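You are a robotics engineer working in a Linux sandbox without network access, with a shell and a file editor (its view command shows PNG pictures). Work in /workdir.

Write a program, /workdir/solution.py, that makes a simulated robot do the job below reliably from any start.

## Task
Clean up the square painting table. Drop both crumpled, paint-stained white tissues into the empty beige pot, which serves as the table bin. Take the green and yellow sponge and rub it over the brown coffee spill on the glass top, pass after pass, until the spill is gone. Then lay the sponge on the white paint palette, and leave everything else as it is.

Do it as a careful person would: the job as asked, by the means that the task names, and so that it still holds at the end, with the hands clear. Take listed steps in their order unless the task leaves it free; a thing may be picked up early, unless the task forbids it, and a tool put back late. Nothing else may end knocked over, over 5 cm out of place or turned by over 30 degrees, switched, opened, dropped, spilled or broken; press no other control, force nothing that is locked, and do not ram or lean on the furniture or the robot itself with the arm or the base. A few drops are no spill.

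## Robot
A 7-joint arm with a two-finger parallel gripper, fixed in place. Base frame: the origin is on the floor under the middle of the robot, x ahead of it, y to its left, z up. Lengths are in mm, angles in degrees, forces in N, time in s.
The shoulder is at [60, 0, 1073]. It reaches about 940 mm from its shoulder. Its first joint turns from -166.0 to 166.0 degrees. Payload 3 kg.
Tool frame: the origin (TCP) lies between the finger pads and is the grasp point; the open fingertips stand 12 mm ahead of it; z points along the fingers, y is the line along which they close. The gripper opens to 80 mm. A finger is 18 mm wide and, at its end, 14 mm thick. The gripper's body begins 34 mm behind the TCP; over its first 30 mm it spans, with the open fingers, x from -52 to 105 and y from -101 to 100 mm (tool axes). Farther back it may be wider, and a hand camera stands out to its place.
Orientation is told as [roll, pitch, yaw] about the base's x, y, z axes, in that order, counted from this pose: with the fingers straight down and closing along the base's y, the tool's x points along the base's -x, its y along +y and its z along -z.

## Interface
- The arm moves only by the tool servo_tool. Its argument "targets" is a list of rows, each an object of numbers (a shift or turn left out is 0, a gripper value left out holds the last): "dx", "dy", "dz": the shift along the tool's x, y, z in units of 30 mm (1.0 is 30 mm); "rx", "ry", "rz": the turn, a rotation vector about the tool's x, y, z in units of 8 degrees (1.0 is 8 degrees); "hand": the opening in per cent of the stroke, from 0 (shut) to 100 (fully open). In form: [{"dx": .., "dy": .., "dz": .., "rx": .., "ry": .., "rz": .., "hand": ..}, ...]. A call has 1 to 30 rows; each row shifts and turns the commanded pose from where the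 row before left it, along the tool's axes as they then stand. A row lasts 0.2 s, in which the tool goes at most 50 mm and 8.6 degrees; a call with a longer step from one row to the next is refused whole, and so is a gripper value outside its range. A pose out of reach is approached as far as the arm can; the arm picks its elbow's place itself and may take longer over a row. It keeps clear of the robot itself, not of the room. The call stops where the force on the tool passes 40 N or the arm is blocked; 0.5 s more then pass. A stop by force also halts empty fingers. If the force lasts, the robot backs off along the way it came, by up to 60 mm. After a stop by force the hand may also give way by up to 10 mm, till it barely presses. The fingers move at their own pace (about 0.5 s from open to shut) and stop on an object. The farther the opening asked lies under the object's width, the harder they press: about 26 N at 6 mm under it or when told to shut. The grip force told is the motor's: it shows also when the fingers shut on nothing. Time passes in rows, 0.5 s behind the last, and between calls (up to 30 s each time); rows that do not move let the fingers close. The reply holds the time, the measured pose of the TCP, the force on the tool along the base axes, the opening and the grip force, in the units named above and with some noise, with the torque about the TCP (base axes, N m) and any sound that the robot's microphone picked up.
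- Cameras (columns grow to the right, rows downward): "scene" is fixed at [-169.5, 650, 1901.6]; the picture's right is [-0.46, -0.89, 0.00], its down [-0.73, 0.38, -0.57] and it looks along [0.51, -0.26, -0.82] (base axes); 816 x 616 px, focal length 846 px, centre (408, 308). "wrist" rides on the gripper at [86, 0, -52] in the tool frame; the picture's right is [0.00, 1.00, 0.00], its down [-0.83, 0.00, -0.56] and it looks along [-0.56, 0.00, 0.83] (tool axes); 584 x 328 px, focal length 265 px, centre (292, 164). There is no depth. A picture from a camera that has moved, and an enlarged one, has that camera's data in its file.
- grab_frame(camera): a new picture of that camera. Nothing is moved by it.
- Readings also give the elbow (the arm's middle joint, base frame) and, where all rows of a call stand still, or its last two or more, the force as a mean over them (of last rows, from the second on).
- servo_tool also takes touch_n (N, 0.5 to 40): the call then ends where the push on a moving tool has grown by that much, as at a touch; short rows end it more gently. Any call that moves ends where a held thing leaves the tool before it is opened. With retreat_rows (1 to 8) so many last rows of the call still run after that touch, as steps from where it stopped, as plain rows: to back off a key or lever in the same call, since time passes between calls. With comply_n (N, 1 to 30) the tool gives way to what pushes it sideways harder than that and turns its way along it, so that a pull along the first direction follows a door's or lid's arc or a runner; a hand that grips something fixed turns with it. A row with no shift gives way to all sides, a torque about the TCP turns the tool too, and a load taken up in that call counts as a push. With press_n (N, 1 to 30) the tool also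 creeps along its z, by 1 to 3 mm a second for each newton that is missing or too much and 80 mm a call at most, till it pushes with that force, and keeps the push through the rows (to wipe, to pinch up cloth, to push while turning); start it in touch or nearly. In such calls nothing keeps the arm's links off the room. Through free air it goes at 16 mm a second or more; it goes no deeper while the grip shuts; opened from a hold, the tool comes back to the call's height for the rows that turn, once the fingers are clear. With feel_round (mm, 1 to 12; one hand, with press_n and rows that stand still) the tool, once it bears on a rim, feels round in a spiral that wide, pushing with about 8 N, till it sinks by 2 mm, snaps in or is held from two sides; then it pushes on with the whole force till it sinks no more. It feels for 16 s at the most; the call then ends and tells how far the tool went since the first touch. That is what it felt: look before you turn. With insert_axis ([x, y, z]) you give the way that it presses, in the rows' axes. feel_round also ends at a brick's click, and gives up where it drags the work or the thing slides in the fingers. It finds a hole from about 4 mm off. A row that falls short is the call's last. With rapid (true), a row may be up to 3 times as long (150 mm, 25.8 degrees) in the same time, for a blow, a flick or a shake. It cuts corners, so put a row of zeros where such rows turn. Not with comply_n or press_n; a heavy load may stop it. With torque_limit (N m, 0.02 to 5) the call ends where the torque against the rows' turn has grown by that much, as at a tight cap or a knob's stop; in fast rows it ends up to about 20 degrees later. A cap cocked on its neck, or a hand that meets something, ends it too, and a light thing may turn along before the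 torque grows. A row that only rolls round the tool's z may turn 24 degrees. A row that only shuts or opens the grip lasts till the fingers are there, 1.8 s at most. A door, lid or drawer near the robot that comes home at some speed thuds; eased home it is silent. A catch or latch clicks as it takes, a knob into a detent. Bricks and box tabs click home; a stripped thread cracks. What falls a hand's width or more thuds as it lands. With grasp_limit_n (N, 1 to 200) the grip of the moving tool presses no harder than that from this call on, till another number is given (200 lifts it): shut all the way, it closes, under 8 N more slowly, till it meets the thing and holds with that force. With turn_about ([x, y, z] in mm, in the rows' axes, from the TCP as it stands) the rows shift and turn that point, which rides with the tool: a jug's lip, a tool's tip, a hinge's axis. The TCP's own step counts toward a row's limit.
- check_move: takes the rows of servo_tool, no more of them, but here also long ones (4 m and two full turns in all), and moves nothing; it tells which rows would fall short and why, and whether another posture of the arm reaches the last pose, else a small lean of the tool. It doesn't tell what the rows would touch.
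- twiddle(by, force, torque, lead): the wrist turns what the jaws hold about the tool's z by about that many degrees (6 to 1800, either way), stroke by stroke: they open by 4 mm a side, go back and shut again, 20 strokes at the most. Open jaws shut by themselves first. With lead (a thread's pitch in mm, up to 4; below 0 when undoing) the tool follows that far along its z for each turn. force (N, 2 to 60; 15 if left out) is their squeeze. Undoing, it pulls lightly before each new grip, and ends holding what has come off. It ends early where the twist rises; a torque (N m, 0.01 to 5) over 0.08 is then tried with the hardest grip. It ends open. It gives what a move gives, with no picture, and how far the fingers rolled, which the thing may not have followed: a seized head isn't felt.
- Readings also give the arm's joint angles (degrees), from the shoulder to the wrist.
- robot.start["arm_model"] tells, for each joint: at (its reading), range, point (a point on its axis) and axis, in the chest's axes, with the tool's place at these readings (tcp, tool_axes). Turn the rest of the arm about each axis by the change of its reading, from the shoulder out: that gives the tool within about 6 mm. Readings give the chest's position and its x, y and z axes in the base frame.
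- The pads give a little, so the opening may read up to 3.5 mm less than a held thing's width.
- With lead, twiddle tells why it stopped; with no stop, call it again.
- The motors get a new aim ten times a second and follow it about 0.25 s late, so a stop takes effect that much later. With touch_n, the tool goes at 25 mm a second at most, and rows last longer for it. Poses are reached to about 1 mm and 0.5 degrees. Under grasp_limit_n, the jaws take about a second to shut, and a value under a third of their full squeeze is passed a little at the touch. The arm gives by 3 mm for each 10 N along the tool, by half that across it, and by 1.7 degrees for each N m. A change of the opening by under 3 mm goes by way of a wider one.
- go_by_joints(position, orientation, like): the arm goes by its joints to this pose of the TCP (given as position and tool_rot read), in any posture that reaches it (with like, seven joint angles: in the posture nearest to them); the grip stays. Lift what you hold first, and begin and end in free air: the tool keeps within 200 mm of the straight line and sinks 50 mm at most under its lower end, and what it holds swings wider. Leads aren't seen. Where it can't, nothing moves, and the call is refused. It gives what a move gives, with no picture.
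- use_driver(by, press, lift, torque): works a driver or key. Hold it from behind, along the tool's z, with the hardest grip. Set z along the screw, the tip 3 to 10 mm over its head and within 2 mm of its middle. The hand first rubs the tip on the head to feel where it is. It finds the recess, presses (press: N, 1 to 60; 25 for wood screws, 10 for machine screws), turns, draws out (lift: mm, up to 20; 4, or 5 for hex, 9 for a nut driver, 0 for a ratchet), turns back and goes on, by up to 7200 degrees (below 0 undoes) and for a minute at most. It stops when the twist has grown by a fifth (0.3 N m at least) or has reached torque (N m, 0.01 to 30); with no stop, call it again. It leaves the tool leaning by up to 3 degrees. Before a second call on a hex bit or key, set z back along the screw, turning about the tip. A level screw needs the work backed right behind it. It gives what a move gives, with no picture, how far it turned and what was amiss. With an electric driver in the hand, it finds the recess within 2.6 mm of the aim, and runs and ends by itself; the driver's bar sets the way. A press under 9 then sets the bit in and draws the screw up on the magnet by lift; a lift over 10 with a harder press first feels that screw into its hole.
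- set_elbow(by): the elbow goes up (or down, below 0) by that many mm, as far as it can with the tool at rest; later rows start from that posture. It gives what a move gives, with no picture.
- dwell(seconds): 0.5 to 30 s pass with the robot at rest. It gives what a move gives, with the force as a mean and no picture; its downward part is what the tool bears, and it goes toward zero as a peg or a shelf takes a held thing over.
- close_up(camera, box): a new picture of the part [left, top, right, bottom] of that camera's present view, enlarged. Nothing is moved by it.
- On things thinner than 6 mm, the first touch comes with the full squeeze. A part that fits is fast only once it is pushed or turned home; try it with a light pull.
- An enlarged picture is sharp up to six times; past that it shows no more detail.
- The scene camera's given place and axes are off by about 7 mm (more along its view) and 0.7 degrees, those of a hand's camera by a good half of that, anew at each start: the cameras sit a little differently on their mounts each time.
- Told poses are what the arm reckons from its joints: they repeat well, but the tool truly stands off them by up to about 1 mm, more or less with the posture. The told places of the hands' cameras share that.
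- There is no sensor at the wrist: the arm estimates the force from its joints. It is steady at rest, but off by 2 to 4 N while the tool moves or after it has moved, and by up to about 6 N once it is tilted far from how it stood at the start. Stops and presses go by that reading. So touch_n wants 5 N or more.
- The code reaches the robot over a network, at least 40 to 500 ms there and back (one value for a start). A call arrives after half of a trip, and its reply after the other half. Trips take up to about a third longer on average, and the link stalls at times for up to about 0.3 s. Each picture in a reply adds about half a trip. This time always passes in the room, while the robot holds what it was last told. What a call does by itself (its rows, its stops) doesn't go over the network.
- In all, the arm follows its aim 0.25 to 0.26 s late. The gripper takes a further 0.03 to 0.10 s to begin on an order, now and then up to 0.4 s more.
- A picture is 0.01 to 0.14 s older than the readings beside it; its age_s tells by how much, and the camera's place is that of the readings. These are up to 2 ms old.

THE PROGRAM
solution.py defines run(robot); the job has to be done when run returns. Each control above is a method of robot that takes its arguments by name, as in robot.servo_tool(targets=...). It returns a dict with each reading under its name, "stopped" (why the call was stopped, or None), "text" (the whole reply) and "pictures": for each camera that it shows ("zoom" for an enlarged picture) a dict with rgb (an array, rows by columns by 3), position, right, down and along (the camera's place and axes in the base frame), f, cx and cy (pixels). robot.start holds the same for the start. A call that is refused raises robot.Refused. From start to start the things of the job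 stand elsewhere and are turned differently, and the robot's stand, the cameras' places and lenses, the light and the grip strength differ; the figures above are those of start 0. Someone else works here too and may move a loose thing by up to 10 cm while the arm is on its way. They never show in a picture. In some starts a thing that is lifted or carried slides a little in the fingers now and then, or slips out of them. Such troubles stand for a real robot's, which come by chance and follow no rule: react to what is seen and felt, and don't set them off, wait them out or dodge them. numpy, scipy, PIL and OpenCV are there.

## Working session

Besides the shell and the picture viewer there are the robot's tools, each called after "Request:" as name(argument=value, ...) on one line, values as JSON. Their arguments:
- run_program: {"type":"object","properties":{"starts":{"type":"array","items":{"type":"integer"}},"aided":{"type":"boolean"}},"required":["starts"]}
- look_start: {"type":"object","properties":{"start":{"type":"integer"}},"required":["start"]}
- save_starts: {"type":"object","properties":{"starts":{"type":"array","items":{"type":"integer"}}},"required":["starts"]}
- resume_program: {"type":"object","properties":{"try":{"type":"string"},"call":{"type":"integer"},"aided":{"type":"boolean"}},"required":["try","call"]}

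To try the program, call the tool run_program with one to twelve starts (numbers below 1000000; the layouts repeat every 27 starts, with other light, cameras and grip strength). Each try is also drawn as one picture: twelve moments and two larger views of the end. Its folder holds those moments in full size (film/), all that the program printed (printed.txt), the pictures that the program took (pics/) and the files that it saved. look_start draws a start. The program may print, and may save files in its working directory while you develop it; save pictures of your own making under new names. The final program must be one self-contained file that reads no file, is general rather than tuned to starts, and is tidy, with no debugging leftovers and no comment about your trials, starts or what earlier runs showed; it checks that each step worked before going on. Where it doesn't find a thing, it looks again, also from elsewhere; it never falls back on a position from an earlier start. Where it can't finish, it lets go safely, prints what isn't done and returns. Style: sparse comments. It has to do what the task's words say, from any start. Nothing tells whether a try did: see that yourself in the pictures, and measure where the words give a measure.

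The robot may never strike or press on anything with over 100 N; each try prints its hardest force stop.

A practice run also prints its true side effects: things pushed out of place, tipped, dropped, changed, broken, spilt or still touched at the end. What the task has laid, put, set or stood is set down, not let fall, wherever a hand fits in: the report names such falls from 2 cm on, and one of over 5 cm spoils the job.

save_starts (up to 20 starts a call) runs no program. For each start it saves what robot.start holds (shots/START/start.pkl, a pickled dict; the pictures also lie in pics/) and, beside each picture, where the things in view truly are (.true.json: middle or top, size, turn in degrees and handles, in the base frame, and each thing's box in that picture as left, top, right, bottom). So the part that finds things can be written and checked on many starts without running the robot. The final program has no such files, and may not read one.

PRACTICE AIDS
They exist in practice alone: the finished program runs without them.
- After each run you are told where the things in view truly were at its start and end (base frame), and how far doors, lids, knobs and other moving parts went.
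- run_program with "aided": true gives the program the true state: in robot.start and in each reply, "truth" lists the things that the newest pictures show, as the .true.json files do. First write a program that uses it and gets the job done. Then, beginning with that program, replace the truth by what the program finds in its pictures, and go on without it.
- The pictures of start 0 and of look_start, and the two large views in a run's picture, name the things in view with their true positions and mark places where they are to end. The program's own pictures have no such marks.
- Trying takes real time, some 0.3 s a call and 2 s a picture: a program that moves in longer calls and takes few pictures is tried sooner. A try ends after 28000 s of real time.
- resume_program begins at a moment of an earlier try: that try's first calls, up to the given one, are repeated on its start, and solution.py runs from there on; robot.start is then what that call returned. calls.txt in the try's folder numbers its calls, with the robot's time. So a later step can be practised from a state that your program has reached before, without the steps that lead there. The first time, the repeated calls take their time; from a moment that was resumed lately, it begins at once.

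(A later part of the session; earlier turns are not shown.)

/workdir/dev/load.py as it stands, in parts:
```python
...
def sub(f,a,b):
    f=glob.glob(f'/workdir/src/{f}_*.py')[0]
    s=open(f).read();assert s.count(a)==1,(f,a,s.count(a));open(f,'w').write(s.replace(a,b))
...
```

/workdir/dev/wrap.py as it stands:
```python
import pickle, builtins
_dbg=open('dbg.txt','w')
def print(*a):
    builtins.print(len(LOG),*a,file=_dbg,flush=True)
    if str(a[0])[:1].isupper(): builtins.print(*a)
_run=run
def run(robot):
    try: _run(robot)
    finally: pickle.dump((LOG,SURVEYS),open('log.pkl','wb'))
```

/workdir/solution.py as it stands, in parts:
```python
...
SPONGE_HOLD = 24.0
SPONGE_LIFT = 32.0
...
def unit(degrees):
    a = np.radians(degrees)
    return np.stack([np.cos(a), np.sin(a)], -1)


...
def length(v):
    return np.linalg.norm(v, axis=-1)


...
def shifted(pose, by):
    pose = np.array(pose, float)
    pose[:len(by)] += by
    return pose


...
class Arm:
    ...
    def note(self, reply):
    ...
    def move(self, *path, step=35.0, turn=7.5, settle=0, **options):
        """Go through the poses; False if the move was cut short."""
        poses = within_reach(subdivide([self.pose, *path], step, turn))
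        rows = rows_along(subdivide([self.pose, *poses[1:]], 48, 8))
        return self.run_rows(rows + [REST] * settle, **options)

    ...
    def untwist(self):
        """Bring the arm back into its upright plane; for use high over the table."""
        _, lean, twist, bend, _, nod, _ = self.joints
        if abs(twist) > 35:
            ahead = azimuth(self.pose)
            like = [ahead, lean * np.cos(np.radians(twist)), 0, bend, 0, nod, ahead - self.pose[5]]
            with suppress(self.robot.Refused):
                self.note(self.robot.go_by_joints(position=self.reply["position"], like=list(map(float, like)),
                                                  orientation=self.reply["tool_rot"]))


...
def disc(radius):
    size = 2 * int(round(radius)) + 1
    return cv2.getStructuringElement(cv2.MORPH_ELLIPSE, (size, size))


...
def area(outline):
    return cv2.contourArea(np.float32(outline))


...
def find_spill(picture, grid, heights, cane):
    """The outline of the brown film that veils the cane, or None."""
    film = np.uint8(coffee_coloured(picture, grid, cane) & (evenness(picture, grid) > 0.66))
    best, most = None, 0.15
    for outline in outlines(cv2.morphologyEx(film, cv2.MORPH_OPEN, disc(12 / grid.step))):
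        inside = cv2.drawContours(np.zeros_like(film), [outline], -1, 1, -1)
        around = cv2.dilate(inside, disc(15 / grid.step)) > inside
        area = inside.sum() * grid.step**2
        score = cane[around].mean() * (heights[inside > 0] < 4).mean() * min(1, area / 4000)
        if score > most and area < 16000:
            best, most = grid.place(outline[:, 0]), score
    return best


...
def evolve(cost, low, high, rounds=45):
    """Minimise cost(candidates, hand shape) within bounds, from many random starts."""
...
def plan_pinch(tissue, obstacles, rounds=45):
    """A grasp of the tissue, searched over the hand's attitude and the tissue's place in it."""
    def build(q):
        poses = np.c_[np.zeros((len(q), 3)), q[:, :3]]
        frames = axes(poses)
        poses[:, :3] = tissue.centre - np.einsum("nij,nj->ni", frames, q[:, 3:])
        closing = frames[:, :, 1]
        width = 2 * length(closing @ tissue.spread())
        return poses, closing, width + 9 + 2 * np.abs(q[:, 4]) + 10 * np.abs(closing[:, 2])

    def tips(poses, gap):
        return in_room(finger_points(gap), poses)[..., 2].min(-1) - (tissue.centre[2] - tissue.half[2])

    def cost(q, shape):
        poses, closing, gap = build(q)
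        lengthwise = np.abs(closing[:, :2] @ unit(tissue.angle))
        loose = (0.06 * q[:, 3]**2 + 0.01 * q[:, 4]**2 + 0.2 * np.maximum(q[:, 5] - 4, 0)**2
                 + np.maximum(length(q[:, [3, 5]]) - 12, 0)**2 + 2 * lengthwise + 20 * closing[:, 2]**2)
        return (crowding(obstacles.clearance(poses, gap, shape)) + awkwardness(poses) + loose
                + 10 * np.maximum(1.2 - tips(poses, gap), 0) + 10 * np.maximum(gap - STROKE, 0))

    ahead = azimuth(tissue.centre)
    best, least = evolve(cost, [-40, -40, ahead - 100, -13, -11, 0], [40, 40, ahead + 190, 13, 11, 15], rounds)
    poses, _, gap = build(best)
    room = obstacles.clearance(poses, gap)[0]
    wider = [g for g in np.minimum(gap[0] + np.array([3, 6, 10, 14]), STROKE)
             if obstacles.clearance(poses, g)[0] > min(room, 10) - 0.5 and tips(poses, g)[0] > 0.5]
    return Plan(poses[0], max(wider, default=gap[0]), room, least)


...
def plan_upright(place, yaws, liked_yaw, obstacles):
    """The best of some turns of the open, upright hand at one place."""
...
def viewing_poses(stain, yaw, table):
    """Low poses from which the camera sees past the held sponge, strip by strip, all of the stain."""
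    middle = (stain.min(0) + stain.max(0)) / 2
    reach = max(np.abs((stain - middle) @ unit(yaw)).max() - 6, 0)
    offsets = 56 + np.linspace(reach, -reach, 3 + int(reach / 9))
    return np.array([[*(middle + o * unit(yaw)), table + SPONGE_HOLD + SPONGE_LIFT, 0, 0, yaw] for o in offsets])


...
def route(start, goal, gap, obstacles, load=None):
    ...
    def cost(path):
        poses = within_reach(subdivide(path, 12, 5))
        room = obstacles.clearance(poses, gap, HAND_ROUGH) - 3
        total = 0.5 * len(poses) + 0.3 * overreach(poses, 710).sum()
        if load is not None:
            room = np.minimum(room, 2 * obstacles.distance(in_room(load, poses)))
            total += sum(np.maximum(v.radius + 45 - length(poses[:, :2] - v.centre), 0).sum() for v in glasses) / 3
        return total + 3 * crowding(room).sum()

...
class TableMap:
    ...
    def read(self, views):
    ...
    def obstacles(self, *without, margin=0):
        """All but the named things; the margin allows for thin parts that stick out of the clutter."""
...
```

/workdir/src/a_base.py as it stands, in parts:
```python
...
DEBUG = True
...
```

```bash
cd /workdir && sed -n 965,1426p solution.py
```

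```text
        self.pot = self.sponge = self.palette = self.spill = None
        self.clutter = self.bare = np.zeros((grid.size, grid.size), bool)
        if views:
            self.read(views)

    def read(self, views):
        grid, table = self.grid, self.table
        self.vessels = find_vessels(views, grid, table)
        self.pot = next((v for v in self.vessels if v.is_pot), None)
        for vessel in self.vessels:
            body = np.r_[circle(vessel.centre, min(vessel.radius + 1, 42), min(vessel.top, table + 150)),
                         circle(vessel.centre, min(vessel.radius - 1, 39), table)]
            for view in views:
                view.hide(body)
        self.sponge = find_sponge(views, grid, table)
        if self.sponge:
            for view in views:
                view.hide(replace(self.sponge, half=self.sponge.half + [2, 2, 0]).corners())
        heights = height_map(views, grid, table)
        picture = mosaic(views, grid, table - 3)
        cane = find_cane(picture, grid, heights)
        if not cane.any():
            return
        raised = cv2.morphologyEx(np.uint8((heights >= 4) & (heights < 40)), cv2.MORPH_OPEN, disc(2)) > 0
        glass = coffee_coloured(picture, grid, cane, 5) & ~raised
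        level = glass | ((paleness(picture) > 0.5) & (heights <= 10))
        self.palette = find_palette(views, grid, table, heights)
        self.tissues = find_tissues(views, grid, table, heights, level, self.palette)
        self.spill = find_spill(picture, grid, heights, cane)

        lumps = np.zeros(cane.shape, np.uint8)
        for lump in filter(None, [*self.tissues, self.sponge]):
            lumps |= grid.filled(lump.corners()[:4])
        lumps = cv2.dilate(lumps, disc(10 / grid.step)) > 0
        bare = cv2.morphologyEx(np.uint8(glass | lumps), cv2.MORPH_CLOSE, disc(4.5 / grid.step))
        self.bare = cv2.morphologyEx(bare, cv2.MORPH_OPEN, disc(8 / grid.step)) > 0
        lit = blur(picture[..., 0], 4) > 0.4 * picture[cane][:, 0].mean()
        tall = cv2.morphologyEx(np.uint8((heights > 18) & lit & ~lumps), cv2.MORPH_OPEN, disc(12 / grid.step))
        # Shiny things, such as a bowl, show no height of their own, only that of what is in them.
        self.clutter = (cv2.dilate(tall, disc(30 / grid.step)) > 0) & ~level & ~lumps

    def obstacles(self, *without, margin=0):
        """All but the named things; the margin allows for thin parts that stick out of the clutter."""
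        grid, table = self.grid, self.table
        patches = [(cv2.dilate(np.uint8(self.clutter), disc(margin / grid.step)) > 0, table + 36 + 2 * margin)]
        if self.sponge and self.sponge not in without:
            patches.append((grid.filled(self.sponge.corners()[:4]), self.sponge.corners()[4, 2] + 4))
        patches += [(oval(grid, t.centre[:2], t.angle, t.half) < -5, t.centre[2] + 6)
                    for t in self.tissues if t not in without]
        if self.palette is not None:
            patches.append((grid.filled(self.palette), table + PALETTE_HEIGHT))
        return Obstacles(table, [v for v in self.vessels if v not in without], grid, patches)

    def palette_middle(self):
        return self.grid.places()[self.grid.filled(self.palette)].mean(0)

    def palette_gone_from(self, view):
        z = self.table + PALETTE_HEIGHT
        expected = self.grid.filled(self.palette) & (view.flatten(view.usable, self.grid, z) > 0)
        return expected.any() and view.flatten(paleness(view.rgb), self.grid, z)[expected].mean() < 0.6

    def sponge_gone_from(self, view):
        green = view.flatten(greenness(view.rgb), self.grid, self.sponge.corners()[4, 2] - 2) > 0.5
        expected = self.grid.filled(self.sponge.corners()[:4])
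        return green[expected].mean() < 0.88


class Job:
    def __init__(self, robot):
        self.robot = robot
        self.arm = Arm(robot)
        self.home = self.arm.pose
        self.table = USUAL_TABLE_HEIGHT
        self.middle = self.mount = self.map = None
        self.map_is_fresh = False
        self.spill = self.pot_home = self.doubted = None
        self.load = self.resting_pose = None
        self.binned = 0

    # Moving

    def travel(self, goal):
        path = route(self.arm.pose, goal, self.arm.gap, self.map.obstacles(margin=MARGIN), self.load)
        arrived = self.arm.move(*path, step=35 if self.load is None else 20, settle=2)
        if arrived:
            self.arm.raise_elbow()
        return arrived

    def come_down(self, goal, touch=9):
        """Close in on goal in stages, so that errors are taken out; False if something is in the way."""
        start = self.arm.pose
        for part in (0.6, 1.0):
            if not self.arm.move(start + part * (goal - start), step=5, settle=1, touch_n=touch):
                break
        return length(self.arm.pose[:3] - goal[:3]) < 7

    def rise(self, by):
        return self.arm.move(shifted(self.arm.pose, [0, 0, by]), step=10)

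    def holding(self):
        """Whether the load is still between the fingers; if not, the hand is made ready again."""
        if self.load is None:
            return False
        stop = self.arm.stopped
        if stop:
            self.arm.run_rows([REST] * 6)
        if self.arm.gap < (0.45 if self.load is HELD_TISSUE else 2.5) or "left" in str(stop):
            self.load = None
            self.rise(30)
            self.arm.set_gap(STROKE)
        return self.load is not None

    def put_down(self):
        """Set whatever is held down where it last rested, and open the hand."""
        if self.holding():
            self.travel(shifted(self.resting_pose, [0, 0, SPONGE_LIFT - PALETTE_HEIGHT]))
        if self.holding():
            self.come_down(self.resting_pose, touch=6)
        if self.holding():
            self.arm.set_gap(min(self.arm.gap + 50, STROKE))
            self.load = None
            self.rise(60)

    # Looking

    def photograph(self):
        picture = self.robot.grab_frame(camera="wrist")["pictures"]["wrist"]
        view = View(picture, self.arm.pose, self.arm.gap)
        if self.mount is not None:
            view.correct(self.mount)
        if self.load is not None:
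            view.hide(in_room(1.1 * self.load, self.arm.pose))
        return view

    def find_work_area(self):
        self.middle = work_area(View(self.robot.start["pictures"]["scene"]))
        for aside in (-150, 150):
            if self.middle is None:
                self.arm.move(shifted(self.home, [0, aside, 40]), settle=2)
                self.middle = work_area(View(self.robot.grab_frame(camera="scene")["pictures"]["scene"]))
        if self.middle is None:
            raise Unfinished("the table with the sponge was not found")
        self.map = TableMap(Grid(self.middle + 70 * unit(azimuth(self.middle)), 390, 1.5), self.table)

    def survey(self, offset):
        """Map the table from a raster of views, offset outward and sideways from its middle."""
        ahead = azimuth(self.middle)
        frame = np.array([unit(ahead), unit(ahead + 90)])
        stations = [(out, side, 170, aim) for out, aim, sides in SURVEY_ROWS for side in sides]
        if self.mount is None:
            stations = [(-120, 0, 0, 60), (0, 150, 85, 0), *stations, (200, 0, 170, 0)]
        views = []
        for out, side, spin, aim in stations:
            eye, target = self.middle + (np.array([[out, side], [aim, 0]]) + offset) @ frame
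            pose = camera_pose([*eye, self.table + 355], np.r_[target, self.table], ahead + spin)
            if not self.travel(pose):
                self.rise(40)
                if not self.travel(pose) and self.arm.stopped:
                    raise Unfinished("the arm was blocked on its way over the table")
            views.append(self.photograph())
            self.arm.untwist()
        if self.mount is None:
            self.mount, self.table = calibrate(views)
        self.map = TableMap(self.map.grid, self.table, views)
        self.map_is_fresh = True
        if self.map.spill is not None and (self.spill is None or area(self.map.spill) > 1.1 * area(self.spill)):
            self.spill = self.map.spill

    def search(self, found):
        """Look the table over, from other places each time, until found() holds."""
        for offset in ((0, 0), (55, -60), (-55, 50)):
            if self.map_is_fresh and found():
                return True
            self.survey(offset)
        return bool(found())

    def look_down_at(self, place, yaw):
        self.travel(camera_pose([*place[:2], self.table + 340], np.r_[place[:2], self.table], yaw))
        return self.photograph()

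    def in_doubt(self, place, view, gone=False):
        """Whether the view calls for a new survey. A place that a new survey bore out is trusted."""
        gone = gone or any(v.gone_from(view) for v in self.map.vessels if v.top - v.ring_z < 5
                           and view.position[2] > v.top + 80 and length(v.centre - place[:2]) < 200)
        if not gone or (self.doubted is not None and length(self.doubted - place[:2]) < 6):
            return False
        self.doubted, self.map_is_fresh = place[:2], False
        return True

    # The tissues and the pot

    def move_pot(self, place):
        """Pinch the pot by its rim and carry it, just off the glass, to the place."""
        pot = self.map.pot
        plan = plan_rim_grip(pot, place - pot.centre, self.map.obstacles(pot))
        if plan.room < 2:
            raise Unfinished("there is no room to take hold of the pot")
        self.map_is_fresh = False
        if not self.travel(shifted(plan.pose, [0, 0, 70])):
            return
        seen = find_pot_again(self.photograph(), pot)
        if seen is not None and length(seen - pot.centre) > 5:
            return
        self.arm.set_gap(plan.gap)
        if self.come_down(plan.pose, touch=7):
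            self.arm.set_gap(0, grasp_limit_n=FULL_GRIP)
            goal = shifted(plan.pose, place - pot.centre)
            if self.arm.gap > 2 and self.arm.move(shifted(plan.pose, [0, 0, 6]), shifted(goal, [0, 0, 6]), step=5):
                self.come_down(goal, touch=7)
            self.arm.set_gap(plan.gap)
        self.rise(60)
        self.arm.set_gap(STROKE)

    def restore_pot(self):
        for _ in range(4):
            if self.pot_home is None:
                return
            if not self.search(lambda: self.map.pot):
                break
            if length(self.map.pot.centre - self.pot_home) < 12:
                self.pot_home = None
            else:
                self.move_pot(self.pot_home)
        if self.pot_home is not None:
            raise Unfinished("the pot is not back in its place")

    def make_room(self, tissue, plan):
        """Stand the pot aside if it hems the tissue in; True if that was tried."""
        pot = self.map.pot
        if plan.cost < 28 or length(pot.centre - tissue.centre[:2]) > 160:
            return False
        easier = plan_pinch(tissue, self.map.obstacles(tissue, pot))
        if easier.cost > plan.cost - 10:
            return False
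        parking = plan_parking(pot, tissue, easier, self.map.bare, self.map.obstacles(tissue, pot))
        if parking is None or parking[1] > plan.cost:
            return False
        if self.pot_home is None:
            self.pot_home = pot.centre
        self.move_pot(parking[0])
        return True

    def pick_tissue(self, tissue, plan):
        above = way_in(plan, self.map.obstacles(tissue))
        if not self.travel(above):
            return False
        view = self.photograph()
        if self.in_doubt(tissue.centre, view, tissue.shown(view, paleness(view.rgb), 0.7) < 0.2):
            return False
        self.arm.set_gap(plan.gap)
        self.arm.move(above)
        if self.come_down(plan.pose):
            self.arm.set_gap(0, grasp_limit_n=SOFT_GRIP)
            self.load, self.resting_pose = HELD_TISSUE, plan.pose
            self.map.tissues.remove(tissue)
        self.arm.move(above, step=8)
        return self.holding()

    def drop_tissue(self, held_at):
        """Let the tissue go in the pot's mouth; False if it did not get there."""
        pot = self.map.pot
        for _ in range(4):
            plan = plan_drop(pot, held_at, self.arm.gap + 35, self.arm.pose[5], self.map.obstacles())
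            self.travel(shifted(plan.pose, [0, 0, 60]))
            if not self.holding():
                break
            seen = find_pot_again(self.photograph(), pot)
            if seen is None:
                seen = find_pot_again(self.look_down_at(pot.centre, azimuth(pot.centre) + 170), pot)
                self.travel(shifted(plan.pose, [0, 0, 60]))
            if seen is None:
                break
            if length(seen - pot.centre) > 4:
                pot.centre = seen
            elif self.come_down(plan.pose) and self.holding():
                self.arm.set_gap(plan.gap)
                self.load = None
                self.rise(60)
                self.arm.set_gap(STROKE)
                return True
        self.put_down()
        return False

    def look_into_pot(self):
        pot = self.map.pot
        view = self.look_down_at(pot.centre, azimuth(pot.centre) + 170)
        return view, pot_contents(view, pot, self.table)

    def bin_easiest(self, tissues):
        plans = [plan_pinch(t, self.map.obstacles(t)) for t in tissues]
        tissue, plan = min(zip(tissues, plans), key=lambda pair: pair[1].cost)
        held_at = axes(plan.pose).T @ (tissue.centre - plan.pose[:3])
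        if self.make_room(tissue, plan):
            return
        if plan.room < -1 or overreach(plan.pose, 720):
            raise Unfinished("a tissue lies where the hand cannot get at it")
        self.map_is_fresh = False
        view, before = self.look_into_pot()
        if self.in_doubt(tissue.centre, view) or not self.pick_tissue(tissue, plan):
            return
        if self.drop_tissue(held_at * [1, 0, 1]):
            change = self.look_into_pot()[1] - before
            self.binned += int((np.abs(change - np.median(change)) > 0.15).mean() > 0.12)

    def loose_tissues(self):
        """The tissues on the table; a faint one counts only while one is missing."""
        return [t for i, t in enumerate(self.map.tissues) if not t.faint or i < TISSUE_COUNT - self.binned]

    def bin_tissues(self):
        for _ in range(14):
            self.search(lambda: self.map.pot and (self.binned >= TISSUE_COUNT or self.map.tissues))
            if not self.map.pot:
                raise Unfinished("the pot was not found")
            if not self.loose_tissues():
                break
            self.bin_easiest(self.loose_tissues())
        else:
            raise Unfinished("a tissue could not be brought to the pot")
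        if self.binned < TISSUE_COUNT:
            print(f"Not certain: no tissue is left in sight, but only {self.binned} showed in the pot.")
        self.restore_pot()

    # The sponge

    def take_sponge(self, liked_yaw):
        """Get a square hold on the sponge; one that has rolled in the fingers is taken anew."""
        for _ in range(7):
            if self.holding() and self.arm.gap > SPONGE_SIZE[1] / 3:
                return
            self.put_down()
            if not self.search(lambda: self.map.sponge and self.map.palette is not None):
                raise Unfinished("the sponge or the palette was not found")
            sponge = self.map.sponge
            place = sponge.centre + [0, 0, SPONGE_HOLD - sponge.half[2]]
            plan = plan_upright(place, sponge.angle + 180 * np.arange(-2, 3), liked_yaw, self.map.obstacles(sponge))
            self.map_is_fresh = False
            if not self.travel(shifted(plan.pose, [0, 0, 70])):
                continue
            view = self.photograph()
            if self.in_doubt(place, view, self.map.sponge_gone_from(view)):
                continue
            if self.come_down(plan.pose, touch=7):
                self.arm.set_gap(0, grasp_limit_n=SOFT_GRIP)
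                self.load, self.resting_pose, self.map.sponge = HELD_SPONGE, plan.pose, None
            self.rise(SPONGE_LIFT)
        raise Unfinished("the sponge could not be picked up")

    def rub(self, yaw):
        """One round of passes over the spill; False if it was cut short."""
        passes = strokes(self.spill, yaw, self.table)
        if not self.travel(shifted(passes[0], [0, 0, SPONGE_LIFT])):
            return False
        self.come_down(passes[0], touch=7)
        if not self.holding():
            return False
        done = self.arm.run_rows([REST] * 8 + rows_along(subdivide(passes, 11, 5)), press_n=WIPE_PUSH)
        return self.holding() and self.rise(SPONGE_LIFT) and done

    def inspect(self, yaw, bare):
        """What is left of the spill; None if the look was cut short."""
        views = []
        for pose in viewing_poses(self.spill, yaw, self.table):
            if not (self.holding() and self.travel(pose)):
                return None
            views.append(self.photograph())
        grid = self.map.grid
        stained = np.uint8(grid.filled(self.spill))
        nearby = cv2.dilate(stained, disc(40 / grid.step)) & cv2.erode(np.uint8(bare), disc(20 / grid.step))
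        return find_traces(views, grid, self.table, (stained | nearby) > 0)

    def locate_spill(self):
        """Outline the spill, allowing for a sponge that lies on it."""
        self.search(lambda: self.spill is not None)
        sponge = self.map.sponge
        if self.spill is None:
            self.lay_sponge()
        if self.spill is None:
            raise Unfinished("the spill was not found")
        if sponge:
            covered = sponge.corners()[:4, :2]
            if area(self.spill) < 0.7 * area(covered) and depth_in(covered, self.spill.mean(0)) > -35:
                self.spill = hull(self.spill, covered)

    def wipe_spill(self):
        grid = self.map.grid
        bare = self.map.bare | grid.filled(self.spill)
        yaw = plan_wiping_yaw(self.spill, bare, self.map.obstacles(self.map.sponge, margin=MARGIN))
        left = []
        for _ in range(12):
            self.take_sponge(yaw)
            traces = self.inspect(yaw, bare) if self.rub(yaw) else None
            if traces is None:
                continue
            if not len(traces):
                return
            left.append(len(traces) * grid.step**2)
            if len(left) > 2 and 0.6 * left[-2] < left[-1] < 0.15 * area(self.spill):
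                print("Not certain: a faint mark, perhaps a reflection, stays where the spill was.")
                return
            self.spill = hull(self.spill, traces)
            if len(left) % 2 == 0:
                self.put_down()
        raise Unfinished("some of the spill is left")

    def lay_sponge(self):
        for _ in range(6):
            self.take_sponge(self.arm.pose[5])
            place = np.r_[self.map.palette_middle(), self.table + PALETTE_HEIGHT + SPONGE_HOLD]
            yaws = azimuth(place) + np.arange(-95, 190, 5)
            plan = plan_upright(place, yaws, self.arm.pose[5], self.map.obstacles())
            if self.travel(shifted(plan.pose, [0, 0, SPONGE_LIFT - PALETTE_HEIGHT])) and self.holding():
                view = self.photograph()
                if not self.in_doubt(place, view, self.map.palette_gone_from(view)):
                    self.resting_pose = shifted(plan.pose, [0, 0, -2])
            self.put_down()
            if not self.search(lambda: self.map.sponge and self.map.palette is not None):
                raise Unfinished("the sponge or the palette was not found")
            if depth_in(self.map.palette, self.map.sponge.centre) > 45:
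                return
        raise Unfinished("the sponge did not come to lie on the palette")

    def spill_remains(self):
        return self.map.spill is not None and depth_in(self.spill, self.map.spill.mean(0)) > -70

    def wipe_remainder(self):
        """Wipe again if the last survey shows a part of the spill that was hidden before."""
        if self.spill_remains():
            self.spill = self.map.spill
            self.wipe_spill()
            self.lay_sponge()
        if self.spill_remains():
            raise Unfinished("some of the spill is left")

    def withdraw(self):
        """Leave nothing in the hand, the pot in its place and the arm as it stood."""
        if self.map is not None:
            self.put_down()
            try:
                self.restore_pot()
            finally:
                self.travel(self.home)


def run(robot):
    job = Job(robot)
    steps = [("finding the table", job.find_work_area),
             ("binning the tissues", job.bin_tissues),
             ("finding the spill", job.locate_spill),
             ("wiping up the spill", job.wipe_spill),
             ("laying the sponge on the palette", job.lay_sponge),
             ("making sure that the glass is clean", job.wipe_remainder)]
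    try:
        while steps:
            steps[0][1]()
            steps.pop(0)
    except Exception as reason:
        print(f"Not done: {', '.join(name for name, _ in steps)} ({reason}).")
    try:
        job.withdraw()
    except Exception as reason:
        print(f"Not done: leaving everything in its place ({reason}).")
```

```bash
cd /workdir && cat dev/load.py | head -30 && grep -n "self.force\|arm.force" src/*.py dev/wrap.py
```

```text
import glob,pickle,json,time,os,sys
exec(''.join(open(f).read() for f in sorted(glob.glob('/workdir/src/*.py'))))
def sets(pat='runs/*/views.pkl'):
    for f in sorted(glob.glob(pat)):
        if '003_' in f: continue
        d=pickle.load(open(f,'rb'))
        truth={}
        for x in d:
            for t in x[2]: truth[(t['name'],tuple(t['centre']))]=t
        yield f.split('/')[1],[View(x[1],x[0]) for x in d],list(truth.values()),d
def get(truth,n): return [t for t in truth if t['name']==n]
def sheet(ims,cols,name='dev/a.png',s=1):
    ims=[np.clip(i,0,255).astype(np.uint8) for i in ims];ims=[i if i.ndim==3 else np.dstack([i]*3) for i in ims]
    while len(ims)%cols: ims.append(ims[0]*0)
    im=np.vstack([np.hstack(ims[i:i+cols]) for i in range(0,len(ims),cols)])[...,::-1]
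    cv2.imwrite(name,cv2.resize(im,None,fx=s,fy=s,interpolation=cv2.INTER_AREA if s<1 else cv2.INTER_CUBIC))
np.set_printoptions(suppress=True,linewidth=200,precision=2)
import warnings; warnings.simplefilter('ignore')
def cal():
    for n,vs,t,tb in pickle.load(open('/workdir/dev/cal.pkl','rb')):
        V=[]
        for d in vs:
            v=View.__new__(View);v.__dict__.update(d);V.append(v)
        yield n,V,t,tb
def sub(f,a,b):
    f=glob.glob(f'/workdir/src/{f}_*.py')[0]
    s=open(f).read();assert s.count(a)==1,(f,a,s.count(a));open(f,'w').write(s.replace(a,b))
def logged(run):
    LOG,S=pickle.load(open(f'/workdir/runs/{run}/log.pkl','rb'))
    V=[View(l[1],l[0],l[2]) for l in LOG]
src/a_base.py:149:        self.force = np.array(reply["contact_force"], float)
src/e_job.py:108:        if DEBUG: print('  down', (self.arm.pose - goal).round(1), self.arm.force, np.round(self.arm.joints), self.arm.stopped)
src/e_job.py:230:                if DEBUG: print('  rim', self.arm.gap, self.arm.force); self.photograph()
src/e_job.py:386:        if DEBUG: print('  rubbed', self.arm.pose - passes[-1], self.arm.force, self.arm.gap, self.arm.stopped)
```

```bash
cd /workdir && cat > /tmp/e.py <<'EOF'
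exec(open('dev/load.py').read())
sub('a','''        self.force = np.array(reply["contact_force"], float)''','''        if DEBUG: self.force = np.array(reply["contact_force"], float)''')
sub('a','''                self.note(self.robot.go_by_joints(position=self.reply["position"], like=list(map(float, like)),
                                                  orientation=self.reply["tool_rot"]))''','''                self.note(self.robot.go_by_joints(position=self.reply["position"],
                                                  orientation=self.reply["tool_rot"],
                                                  like=list(map(float, like))))''')
sub('c','''        area = inside.sum() * grid.step**2
        score = cane[around].mean() * (heights[inside > 0] < 4).mean() * min(1, area / 4000)
        if score > most and area < 16000:''','''        size = inside.sum() * grid.step**2
        score = cane[around].mean() * (heights[inside > 0] < 4).mean() * min(1, size / 4000)
        if score > most and size < 16000:''')
sub('d','''    best, least = evolve(cost, [-40, -40, ahead - 100, -13, -11, 0], [40, 40, ahead + 190, 13, 11, 15], rounds)''','''    low, high = [-40, -40, ahead - 100, -13, -11, 0], [40, 40, ahead + 190, 13, 11, 15]
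    best, least = evolve(cost, low, high, rounds)''')
sub('d','''    return np.array([[*(middle + o * unit(yaw)), table + SPONGE_HOLD + SPONGE_LIFT, 0, 0, yaw] for o in offsets])''','''    height = table + SPONGE_HOLD + SPONGE_LIFT
    return np.array([[*(middle + o * unit(yaw)), height, 0, 0, yaw] for o in offsets])''')
sub('d','''            total += sum(np.maximum(v.radius + 45 - length(poses[:, :2] - v.centre), 0).sum() for v in glasses) / 3''','''            for glass in glasses:
                total += np.maximum(glass.radius + 45 - length(poses[:, :2] - glass.centre), 0).sum() / 3''')
sub('e','''        patches = [(cv2.dilate(np.uint8(self.clutter), disc(margin / grid.step)) > 0, table + 36 + 2 * margin)]''','''        clutter = cv2.dilate(np.uint8(self.clutter), disc(margin / grid.step)) > 0
        patches = [(clutter, table + 36 + 2 * margin)]''')
sub('e','''        if self.map.spill is not None and (self.spill is None or area(self.map.spill) > 1.1 * area(self.spill)):
            self.spill = self.map.spill''','''        spill = self.map.spill
        if spill is not None and (self.spill is None or area(spill) > 1.1 * area(self.spill)):
            self.spill = spill''')
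sub('e','''            if self.arm.gap > 2 and self.arm.move(shifted(plan.pose, [0, 0, 6]), shifted(goal, [0, 0, 6]), step=5):''','''            carry = [shifted(pose, [0, 0, 6]) for pose in (plan.pose, goal)]
            if self.arm.gap > 2 and self.arm.move(*carry, step=5):''')
sub('e','''            plan = plan_upright(place, sponge.angle + 180 * np.arange(-2, 3), liked_yaw, self.map.obstacles(sponge))''','''            yaws = sponge.angle + 180 * np.arange(-2, 3)
            plan = plan_upright(place, yaws, liked_yaw, self.map.obstacles(sponge))''')
EOF
python3 /tmp/e.py && python3 dev/build.py && python3 -m pyflakes solution.py 2>&1 | head; python3 -c "import solution"; grep -n -i "debug\|truth\|open(\|pickle\|start [0-9]\|layout\|trial" solution.py; md5sum solution.py
```

```text
unused {'_', 'run', '__init__'}
1433 lines; docstrings 68 comments 7
python3.13: No module named pyflakes
769:            trials = np.clip(pool + steps, low, high)
770:            costs = cost(trials.reshape(-1, len(low)), shape).reshape(12, -1)
771:            pool, costs = trials[costs.argmin(0), np.arange(keep)], costs.min(0)
76981aabab4587232f96d1b35c6c2755  solution.py
```

```bash
cd /workdir && sed -i 's/\btrials\b/variants/g' src/d_plan.py && python3 dev/build.py && cp solution.py dev/final1.py && md5sum solution.py
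```

```text
unused {'run', '__init__', '_'}
1433 lines; docstrings 68 comments 7
35d4cac0d5fb7714349ce81a91177486  solution.py
```

Request:
run_program(starts=[117,122,124,123,127,110,112,132,115,111,113,128])

```text
start 117: the program ran to its end; ended at 716 s after 359 calls; force stops 0; side effects: none; picture: runs/022_start117/film.png
truly, at the start (base frame, mm): crumpled tissue middle [700.0, 401.0, 762.0]; brush pot middle [779.0, 385.0, 800.0], turned 178.0 degrees; crumpled tissue middle [583.0, 361.0, 763.0]; sponge middle [435.0, 250.0, 766.0]; used palette middle [475.0, 467.0, 754.0], turned -90.0 degrees; lentil doughnut middle [336.0, 290.0, 767.0]; magenta pencil middle [333.0, 390.0, 780.0], turned 97.0 degrees; lentil doughnut middle [334.0, 341.0, 766.0]; chutney cup middle [287.0, 319.0, 771.0], turned -90.0 degrees; steel bowl middle [317.0, 315.0, 766.0], turned -90.0 degrees
truly, at the end (base frame, mm): crumpled tissue middle [798.0, 393.0, 792.0]; brush pot middle [780.0, 385.0, 800.0], turned 175.0 degrees; sponge middle [476.0, 475.0, 775.0]; used palette middle [475.0, 467.0, 754.0], turned -90.0 degrees; lentil doughnut middle [336.0, 290.0, 767.0]; magenta pencil middle [333.0, 390.0, 780.0], turned 97.0 degrees; lentil doughnut middle [334.0, 341.0, 766.0]; chutney cup middle [287.0, 319.0, 771.0], turned -90.0 degrees; steel bowl middle [317.0, 315.0, 766.0], turned -90.0 degrees

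start 122: the program ran to its end; ended at 696 s after 367 calls; force stops 0; side effects: none; picture: runs/022_start122/film.png
truly, at the start (base frame, mm): crumpled tissue middle [710.0, 512.0, 762.0]; brush pot middle [740.0, 425.0, 800.0], turned -90.0 degrees; crumpled tissue middle [583.0, 411.0, 763.0]; sponge middle [452.0, 305.0, 766.0]; used palette middle [475.0, 517.0, 754.0], turned -90.0 degrees; lentil doughnut middle [336.0, 340.0, 767.0]; steel bowl middle [317.0, 365.0, 766.0], turned -90.0 degrees; chutney cup middle [286.0, 369.0, 771.0], turned -90.0 degrees; lentil doughnut middle [334.0, 391.0, 766.0]; cream paper scrap middle [231.0, 345.0, 750.0], turned -81.0 degrees; magenta pencil middle [333.0, 440.0, 780.0], turned 97.0 degrees
truly, at the end (base frame, mm): brush pot middle [740.0, 424.0, 800.0], turned -89.0 degrees; sponge middle [476.0, 524.0, 775.0]; used palette middle [475.0, 518.0, 754.0], turned -90.0 degrees; lentil doughnut middle [336.0, 340.0, 767.0]; steel bowl middle [317.0, 365.0, 766.0], turned -90.0 degrees; chutney cup middle [286.0, 369.0, 771.0], turned -90.0 degrees; lentil doughnut middle [334.0, 391.0, 766.0]; cream paper scrap middle [231.0, 345.0, 750.0], turned -81.0 degrees; magenta pencil middle [333.0, 440.0, 780.0], turned 97.0 degrees

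start 124: the program ran to its end; ended at 631 s after 347 calls; force stops 0; side effects: none; picture: runs/022_start124/film.png
truly, at the start (base frame, mm): crumpled tissue middle [692.0, 428.0, 762.0]; brush pot middle [773.0, 421.0, 800.0], turned 93.0 degrees; crumpled tissue middle [583.0, 411.0, 763.0]; sponge middle [435.0, 300.0, 766.0]; used palette middle [475.0, 517.0, 754.0], turned -90.0 degrees; bottom tape on the garden painting middle [615.0, 317.0, 751.0], turned -92.0 degrees; lentil doughnut middle [336.0, 340.0, 767.0]
truly, at the end (base frame, mm): brush pot middle [774.0, 421.0, 800.0], turned 92.0 degrees; sponge middle [476.0, 524.0, 775.0]; used palette middle [475.0, 517.0, 754.0], turned -90.0 degrees; bottom tape on the garden painting middle [615.0, 317.0, 751.0], turned -92.0 degrees; lentil doughnut middle [336.0, 340.0, 767.0]

start 123: the program ran to its end; ended at 464 s after 235 calls; force stops 0; side effects: none; picture: runs/022_start123/film.png
truly, at the start (base frame, mm): crumpled tissue middle [573.0, 503.0, 762.0]; brush pot middle [800.0, 468.0, 800.0], turned -5.0 degrees; crumpled tissue middle [583.0, 461.0, 763.0]; sponge middle [435.0, 350.0, 766.0]; used palette middle [475.0, 567.0, 754.0], turned -90.0 degrees; lentil doughnut middle [336.0, 390.0, 767.0]; magenta pencil middle [333.0, 490.0, 780.0], turned 97.0 degrees; lentil doughnut middle [334.0, 441.0, 766.0]; steel bowl middle [317.0, 415.0, 766.0], turned -90.0 degrees; chutney cup middle [287.0, 419.0, 771.0], turned -90.0 degrees; ribbed glass middle [620.0, 522.0, 821.0], turned -90.0 degrees; bottom tape on the garden painting middle [615.0, 367.0, 751.0], turned -92.0 degrees; cream paper scrap middle [231.0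, 395.0, 750.0], turned -81.0 degrees; right tape on the unfinished painting middle [286.0, 514.0, 750.0], turned 0.0 degrees; top tape on the unfinished painting middle [373.0, 571.0, 751.0], turned -90.0 degrees; unfinished bouquet painting middle [291.0, 569.0, 750.0], turned -90.0 degrees
truly, at the end (base frame, mm): brush pot middle [800.0, 468.0, 800.0], turned -5.0 degrees; sponge middle [477.0, 572.0, 775.0]; used palette middle [475.0, 567.0, 754.0], turned -90.0 degrees; lentil doughnut middle [336.0, 390.0, 767.0]; magenta pencil middle [333.0, 490.0, 780.0], turned 97.0 degrees; lentil doughnut middle [334.0, 441.0, 766.0]; steel bowl middle [317.0, 415.0, 766.0], turned -90.0 degrees; chutney cup middle [287.0, 419.0, 771.0], turned -90.0 degrees; ribbed glass middle [620.0, 522.0, 821.0], turned -90.0 degrees; bottom tape on the garden painting middle [615.0, 367.0, 751.0], turned -92.0 degrees; cream paper scrap middle [231.0, 395.0, 750.0], turned -81.0 degrees; right tape on the unfinished painting middle [286.0, 514.0, 750.0], turned 0.0 degrees; top tape on the unfinished painting middle [373.0, 571.0, 751.0], turned -90.0 degrees; unfinished bouquet painting middle [291.0, 569.0, 750.0], turned -90.0 degrees; garden painting middle [697.0, 357.0, 750.0], turned -90.0 degrees

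start 127: the program ran to its end; ended at 495 s after 247 calls; force stops 0; side effects: none; picture: runs/022_start127/film.png
truly, at the start (base frame, mm): crumpled tissue middle [453.0, -573.0, 762.0]; brush pot middle [425.0, -740.0, 800.0], turned 180.0 degrees; crumpled tissue middle [411.0, -583.0, 763.0]; sponge middle [281.0, -439.0, 766.0]; used palette middle [517.0, -475.0, 754.0], turned -180.0 degrees; lentil doughnut middle [340.0, -336.0, 767.0]
truly, at the end (base frame, mm): crumpled tissue middle [441.0, -735.0, 779.0]; brush pot middle [425.0, -740.0, 800.0], turned 180.0 degrees; sponge middle [523.0, -474.0, 775.0]; used palette middle [517.0, -475.0, 754.0], turned -180.0 degrees; lentil doughnut middle [340.0, -336.0, 767.0]

start 110: the program ran to its end; ended at 556 s after 251 calls; force stops 0; side effects: none; picture: runs/022_start110/film.png
truly, at the start (base frame, mm): crumpled tissue middle [726.0, -84.0, 762.0]; brush pot middle [854.0, -241.0, 800.0], turned -132.0 degrees; crumpled tissue middle [703.0, -122.0, 763.0]; sponge middle [520.0, -95.0, 766.0]; used palette middle [701.0, 31.0, 754.0], turned -135.0 degrees; lentil doughnut middle [478.0, 3.0, 767.0]; chutney cup middle [463.0, 58.0, 771.0], turned -135.0 degrees; steel bowl middle [482.0, 34.0, 766.0], turned -135.0 degrees; lentil doughnut middle [513.0, 40.0, 766.0]; cream paper scrap middle [407.0, 81.0, 750.0], turned -126.0 degrees; magenta pencil middle [547.0, 76.0, 780.0], turned 52.0 degrees; right tape on the unfinished painting middle [530.0, 126.0, 750.0], turned -45.0 degrees; unfinished bouquet painting middle [573.0, 162.0, 750.0], turned -135.0 degrees; bottom tape on the unfinished painting middle [518.0,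 224.0, 751.0], turned -135.0 degrees; top tape on the unfinished painting middle [632.0, 105.0, 751.0], turned -135.0 degrees; left tape on the unfinished painting middle [617.0, 197.0, 750.0], turned -45.0 degrees
truly, at the end (base frame, mm): brush pot middle [854.0, -241.0, 800.0], turned -132.0 degrees; sponge middle [707.0, 34.0, 775.0]; used palette middle [701.0, 31.0, 754.0], turned -135.0 degrees; lentil doughnut middle [478.0, 3.0, 767.0]; chutney cup middle [463.0, 58.0, 771.0], turned -135.0 degrees; steel bowl middle [482.0, 34.0, 766.0], turned -135.0 degrees; cream paper scrap middle [407.0, 81.0, 750.0], turned -126.0 degrees; lentil doughnut middle [513.0, 40.0, 766.0]; magenta pencil middle [547.0, 76.0, 780.0], turned 52.0 degrees; right tape on the unfinished painting middle [530.0, 126.0, 750.0], turned -45.0 degrees; unfinished bouquet painting middle [573.0, 162.0, 750.0], turned -135.0 degrees; bottom tape on the unfinished painting middle [518.0, 224.0, 751.0], turned -135.0 degrees; top tape on the unfinished painting middle [632.0, 105.0, 751.0], turned -135.0 degrees; left tape on the unfinished painting middle [617.0, 197.0, 750.0], turned -45.0 degrees
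truly, parts that move: greeting card cover turns from 0 (shut) to 178 (open) degrees: 36 at the start, 36 to 36 on the way, 36 at the end

start 112: the program ran to its end; ended at 503 s after 262 calls; force stops 0; side effects: none; picture: runs/022_start112/film.png
truly, at the start (base frame, mm): crumpled tissue middle [690.0, -120.0, 762.0]; brush pot middle [810.0, -267.0, 800.0], turned -57.0 degrees; crumpled tissue middle [668.0, -157.0, 763.0]; sponge middle [484.0, -131.0, 766.0]; used palette middle [666.0, -5.0, 754.0], turned -135.0 degrees
truly, at the end (base frame, mm): brush pot middle [810.0, -267.0, 800.0], turned -57.0 degrees; sponge middle [674.0, -1.0, 775.0]; used palette middle [666.0, -5.0, 754.0], turned -135.0 degrees

start 132: the program ran to its end; ended at 492 s after 245 calls; force stops 0; side effects: none; picture: runs/022_start132/film.png
truly, at the start (base frame, mm): crumpled tissue middle [726.0, -84.0, 762.0]; brush pot middle [861.0, -255.0, 800.0], turned 63.0 degrees; crumpled tissue middle [703.0, -122.0, 763.0]; sponge middle [520.0, -95.0, 766.0]; used palette middle [701.0, 31.0, 754.0], turned -135.0 degrees; magenta pencil middle [547.0, 76.0, 780.0], turned 52.0 degrees; lentil doughnut middle [478.0, 3.0, 767.0]; lentil doughnut middle [513.0, 40.0, 766.0]; chutney cup middle [463.0, 58.0, 771.0], turned -135.0 degrees; steel bowl middle [482.0, 34.0, 766.0], turned -135.0 degrees; right tape on the unfinished painting middle [530.0, 126.0, 750.0], turned -45.0 degrees; cream paper scrap middle [407.0, 81.0, 750.0], turned -126.0 degrees; top tape on the unfinished painting middle [632.0, 105.0, 751.0], turned -135.0 degrees; ribbed glass middle [772.0, -105.0, 821.0], turned -135.0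 degrees; unfinished bouquet painting middle [573.0, 162.0, 750.0], turned -135.0 degrees; left tape on the unfinished painting middle [617.0, 197.0, 750.0], turned -45.0 degrees
truly, at the end (base frame, mm): brush pot middle [861.0, -255.0, 800.0], turned 63.0 degrees; sponge middle [707.0, 33.0, 775.0]; used palette middle [701.0, 31.0, 754.0], turned -135.0 degrees; magenta pencil middle [547.0, 76.0, 780.0], turned 52.0 degrees; lentil doughnut middle [478.0, 3.0, 767.0]; lentil doughnut middle [513.0, 40.0, 766.0]; chutney cup middle [463.0, 58.0, 771.0], turned -135.0 degrees; steel bowl middle [482.0, 34.0, 766.0], turned -135.0 degrees; right tape on the unfinished painting middle [530.0, 126.0, 750.0], turned -45.0 degrees; cream paper scrap middle [407.0, 81.0, 750.0], turned -126.0 degrees; top tape on the unfinished painting middle [632.0, 105.0, 751.0], turned -135.0 degrees; ribbed glass middle [772.0, -105.0, 821.0], turned -135.0 degrees; unfinished bouquet painting middle [573.0, 162.0, 750.0], turned -135.0 degrees; left tape on the unfinished painting middle [617.0, 197.0, 750.0], turned -45.0 degrees; bottom tape on the garden painting middle [659.0, -211.0, 751.0], turned -137.0 degrees

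start 115: the program ran to its end; ended at 483 s after 262 calls; force stops 0; side effects: none; picture: runs/022_start115/film.png
truly, at the start (base frame, mm): crumpled tissue middle [573.0, 403.0, 762.0]; brush pot middle [728.0, 406.0, 800.0], turned 93.0 degrees; crumpled tissue middle [583.0, 361.0, 763.0]; sponge middle [445.0, 237.0, 766.0]; used palette middle [475.0, 467.0, 754.0], turned -90.0 degrees; bottom tape on the unfinished painting middle [207.0, 475.0, 751.0], turned -90.0 degrees; magenta pencil middle [333.0, 390.0, 780.0], turned 97.0 degrees; chutney cup middle [286.0, 319.0, 771.0], turned -90.0 degrees; cream paper scrap middle [231.0, 295.0, 750.0], turned -81.0 degrees; right tape on the unfinished painting middle [286.0, 414.0, 750.0], turned 0.0 degrees; unfinished bouquet painting middle [290.0, 469.0, 750.0], turned -90.0 degrees; lentil doughnut middle [334.0, 341.0, 766.0]; steel bowl middle [317.0, 315.0, 766.0], turned -90.0 degrees; lentil doughnut middle [336.0, 290.0, 767.0]; left tape on the unfinished painting middle [297.0, 525.0, 750.0], turned 0.0 degrees; right tape on the finished painting middle [293.0, 564.0, 750.0], turned 1.0 degrees
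truly, at the end (base frame, mm): brush pot middle [728.0, 406.0, 800.0], turned 93.0 degrees; sponge middle [477.0, 473.0, 775.0]; used palette middle [475.0, 467.0, 754.0], turned -90.0 degrees; bottom tape on the unfinished painting middle [207.0, 475.0, 751.0], turned -90.0 degrees; magenta pencil middle [333.0, 390.0, 780.0], turned 97.0 degrees; chutney cup middle [286.0, 319.0, 771.0], turned -90.0 degrees; right tape on the unfinished painting middle [286.0, 414.0, 750.0], turned 0.0 degrees; cream paper scrap middle [231.0, 295.0, 750.0], turned -81.0 degrees; unfinished bouquet painting middle [290.0, 469.0, 750.0], turned -90.0 degrees; lentil doughnut middle [334.0, 341.0, 766.0]; steel bowl middle [317.0, 315.0, 766.0], turned -90.0 degrees; left tape on the unfinished painting middle [297.0, 525.0, 750.0], turned 0.0 degrees; lentil doughnut middle [336.0, 290.0, 767.0]; right tape on the finished painting middle [293.0, 564.0, 750.0], turned 1.0 degrees; bottom tape on the finished painting middle [215.0, 612.0, 751.0], turned -87.0 degrees; top tape on the unfinished painting middle [373.0, 471.0, 751.0], turned -90.0 degrees
truly, parts that move: greeting card cover turns from 0 (shut) to 178 (open) degrees: 36 at the start, 36 to 36 on the way, 36 at the end

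start 111: the program ran to its end; ended at 464 s after 242 calls; force stops 0; side effects: none; picture: runs/022_start111/film.png
truly, at the start (base frame, mm): crumpled tissue middle [623.0, 403.0, 762.0]; brush pot middle [766.0, 401.0, 800.0], turned 99.0 degrees; crumpled tissue middle [633.0, 361.0, 763.0]; sponge middle [485.0, 250.0, 766.0]; used palette middle [525.0, 467.0, 754.0], turned -90.0 degrees; lentil doughnut middle [386.0, 290.0, 767.0]; chutney cup middle [336.0, 319.0, 771.0], turned -90.0 degrees; steel bowl middle [367.0, 315.0, 766.0], turned -90.0 degrees; lentil doughnut middle [384.0, 341.0, 766.0]
truly, at the end (base frame, mm): crumpled tissue middle [786.0, 404.0, 770.0]; brush pot middle [766.0, 401.0, 800.0], turned 99.0 degrees; crumpled tissue middle [753.0, 417.0, 768.0]; sponge middle [526.0, 473.0, 775.0]; used palette middle [524.0, 467.0, 754.0], turned -90.0 degrees; lentil doughnut middle [386.0, 290.0, 767.0]; chutney cup middle [336.0, 319.0, 771.0], turned -90.0 degrees; steel bowl middle [367.0, 315.0, 766.0], turned -90.0 degrees; lentil doughnut middle [384.0, 341.0, 766.0]

start 113: the program ran to its end; ended at 504 s after 239 calls; force stops 0; side effects: none; picture: runs/022_start113/film.png
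truly, at the start (base frame, mm): crumpled tissue middle [573.0, 453.0, 762.0]; brush pot middle [718.0, 457.0, 800.0], turned -86.0 degrees; crumpled tissue middle [583.0, 411.0, 763.0]; sponge middle [435.0, 300.0, 766.0]; used palette middle [475.0, 517.0, 754.0], turned -90.0 degrees; magenta pencil middle [333.0, 440.0, 780.0], turned 97.0 degrees; lentil doughnut middle [334.0, 391.0, 766.0]; chutney cup middle [286.0, 369.0, 771.0], turned -90.0 degrees; lentil doughnut middle [336.0, 340.0, 767.0]; steel bowl middle [317.0, 365.0, 766.0], turned -90.0 degrees; right tape on the unfinished painting middle [286.0, 464.0, 750.0], turned 0.0 degrees; top tape on the unfinished painting middle [373.0, 521.0, 751.0], turned -90.0 degrees; unfinished bouquet painting middle [290.0, 519.0, 750.0], turned -90.0 degrees; cream paper scrap middle [231.0, 345.0, 750.0], turned -81.0 degrees; left tape on the unfinished painting middle [297.0, 575.0, 750.0], turned 0.0 degrees
truly, at the end (base frame, mm): brush pot middle [718.0, 457.0, 800.0], turned -86.0 degrees; sponge middle [476.0, 524.0, 775.0]; used palette middle [475.0, 517.0, 754.0], turned -90.0 degrees; magenta pencil middle [333.0, 440.0, 780.0], turned 97.0 degrees; lentil doughnut middle [334.0, 391.0, 766.0]; chutney cup middle [286.0, 369.0, 771.0], turned -90.0 degrees; lentil doughnut middle [336.0, 340.0, 767.0]; steel bowl middle [317.0, 365.0, 766.0], turned -90.0 degrees; right tape on the unfinished painting middle [286.0, 464.0, 750.0], turned 0.0 degrees; top tape on the unfinished painting middle [373.0, 521.0, 751.0], turned -90.0 degrees; unfinished bouquet painting middle [290.0, 519.0, 750.0], turned -90.0 degrees; cream paper scrap middle [231.0, 345.0, 750.0], turned -81.0 degrees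; left tape on the unfinished painting middle [297.0, 575.0, 750.0], turned 0.0 degrees

start 128: the program ran to its end; ended at 528 s after 263 calls; force stops 12, the hardest at 40 N; side effects: none; picture: runs/022_start128/film.png
truly, at the start (base frame, mm): crumpled tissue middle [623.0, 403.0, 762.0]; brush pot middle [773.0, 402.0, 800.0], turned -63.0 degrees; crumpled tissue middle [633.0, 361.0, 763.0]; sponge middle [485.0, 250.0, 766.0]; used palette middle [525.0, 467.0, 754.0], turned -90.0 degrees; cream paper scrap middle [281.0, 295.0, 750.0], turned -81.0 degrees; chutney cup middle [337.0, 319.0, 771.0], turned -90.0 degrees; bottom tape on the unfinished painting middle [258.0, 475.0, 751.0], turned -90.0 degrees; magenta pencil middle [383.0, 390.0, 780.0], turned 97.0 degrees; right tape on the unfinished painting middle [336.0, 414.0, 750.0], turned 0.0 degrees; steel bowl middle [367.0, 315.0, 766.0], turned -90.0 degrees; lentil doughnut middle [384.0, 341.0, 766.0]; lentil doughnut middle [386.0, 290.0, 767.0]; unfinished bouquet painting middle [341.0, 469.0, 750.0], turned -90.0 degrees
truly, at the end (base frame, mm): brush pot middle [773.0, 402.0, 800.0], turned -63.0 degrees; sponge middle [485.0, 251.0, 766.0]; used palette middle [525.0, 467.0, 754.0], turned -90.0 degrees; cream paper scrap middle [281.0, 295.0, 750.0], turned -81.0 degrees; chutney cup middle [337.0, 319.0, 771.0], turned -90.0 degrees; bottom tape on the unfinished painting middle [258.0, 475.0, 751.0], turned -90.0 degrees; magenta pencil middle [383.0, 390.0, 780.0], turned 97.0 degrees; right tape on the unfinished painting middle [336.0, 414.0, 750.0], turned 0.0 degrees; steel bowl middle [367.0, 315.0, 766.0], turned -90.0 degrees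; lentil doughnut middle [384.0, 341.0, 766.0]; lentil doughnut middle [386.0, 290.0, 767.0]; unfinished bouquet painting middle [341.0, 469.0, 750.0], turned -90.0 degrees
Not done: wiping up the spill, laying the sponge on the palette, making sure that the glass is clean (some of the spill is left).
```

```bash
cd /workdir && ls runs/022_start128 && cat runs/022_start128/printed.txt && sed -n 160,263p runs/022_start128/calls.txt | cut -c1-260
```

```text
calls.txt
film
film.png
pics
printed.txt
solution.py
Not done: wiping up the spill, laying the sponge on the palette, making sure that the glass is clean (some of the spill is left).
160 279.3 s grab_frame
161 281.6 s servo_tool
162 281.7 s grab_frame
163 284.0 s servo_tool
164 284.0 s grab_frame
165 286.3 s servo_tool
166 286.4 s grab_frame
167 288.7 s servo_tool
168 288.7 s grab_frame
169 291.0 s servo_tool
170 291.1 s grab_frame
171 293.4 s servo_tool
172 293.4 s grab_frame
173 312.3 s servo_tool
174 314.2 s servo_tool
175 314.3 s grab_frame
176 316.9 s servo_tool
177 318.9 s servo_tool
178 323.3 s servo_tool
179 324.6 s servo_tool
180 327.2 s servo_tool
181 328.8 s servo_tool
182 330.2 s servo_tool
183 336.7 s servo_tool
184 343.3 s servo_tool
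185 349.9 s servo_tool
186 356.4 s servo_tool
187 361.1 s servo_tool
188 362.9 s servo_tool
189 364.2 s servo_tool
190 366.6 s servo_tool
191 368.1 s servo_tool
192 369.5 s servo_tool
193 376.1 s servo_tool
194 382.9 s servo_tool
195 384.7 s servo_tool
196 386.1 s servo_tool
197 388.1 s servo_tool
198 389.7 s servo_tool
199 391.1 s servo_tool
200 397.6 s servo_tool
201 398.8 s servo_tool
202 400.5 s servo_tool
203 401.9 s servo_tool
204 404.0 s servo_tool
205 405.6 s servo_tool
206 406.9 s servo_tool
207 411.7 s servo_tool
208 413.4 s servo_tool
209 414.8 s servo_tool
210 417.0 s servo_tool
211 418.6 s servo_tool
212 420.0 s servo_tool
213 425.5 s servo_tool
214 427.2 s servo_tool
215 428.6 s servo_tool
216 430.9 s servo_tool
217 432.5 s servo_tool
218 433.9 s servo_tool
219 439.1 s servo_tool
220 440.9 s servo_tool
221 442.3 s servo_tool
222 444.4 s servo_tool
223 445.9 s servo_tool
224 447.3 s servo_tool
225 452.3 s servo_tool
226 454.1 s servo_tool
227 455.4 s servo_tool
228 457.6 s servo_tool
229 459.2 s servo_tool
230 460.6 s servo_tool
231 463.8 s servo_tool
232 465.5 s servo_tool
233 466.9 s servo_tool
234 469.3 s servo_tool
235 470.9 s servo_tool
236 472.2 s servo_tool
237 474.8 s servo_tool
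238 476.6 s servo_tool
239 477.9 s servo_tool
240 480.1 s servo_tool
241 481.7 s servo_tool
242 483.1 s servo_tool
243 486.5 s servo_tool
244 488.2 s servo_tool
245 489.6 s servo_tool
246 492.0 s servo_tool
247 493.6 s servo_tool
248 494.9 s servo_tool
249 499.8 s servo_tool
250 501.6 s servo_tool
251 503.0 s servo_tool
252 505.1 s servo_tool
253 506.7 s servo_tool
254 508.1 s servo_tool
255 511.2 s servo_tool
256 513.0 s servo_tool
257 514.3 s servo_tool
258 517.7 s servo_tool
259 519.1 s servo_tool
260 520.3 s servo_tool
261 521.8 s servo_tool
262 523.6 s servo_tool
263 528.4 s servo_tool
```

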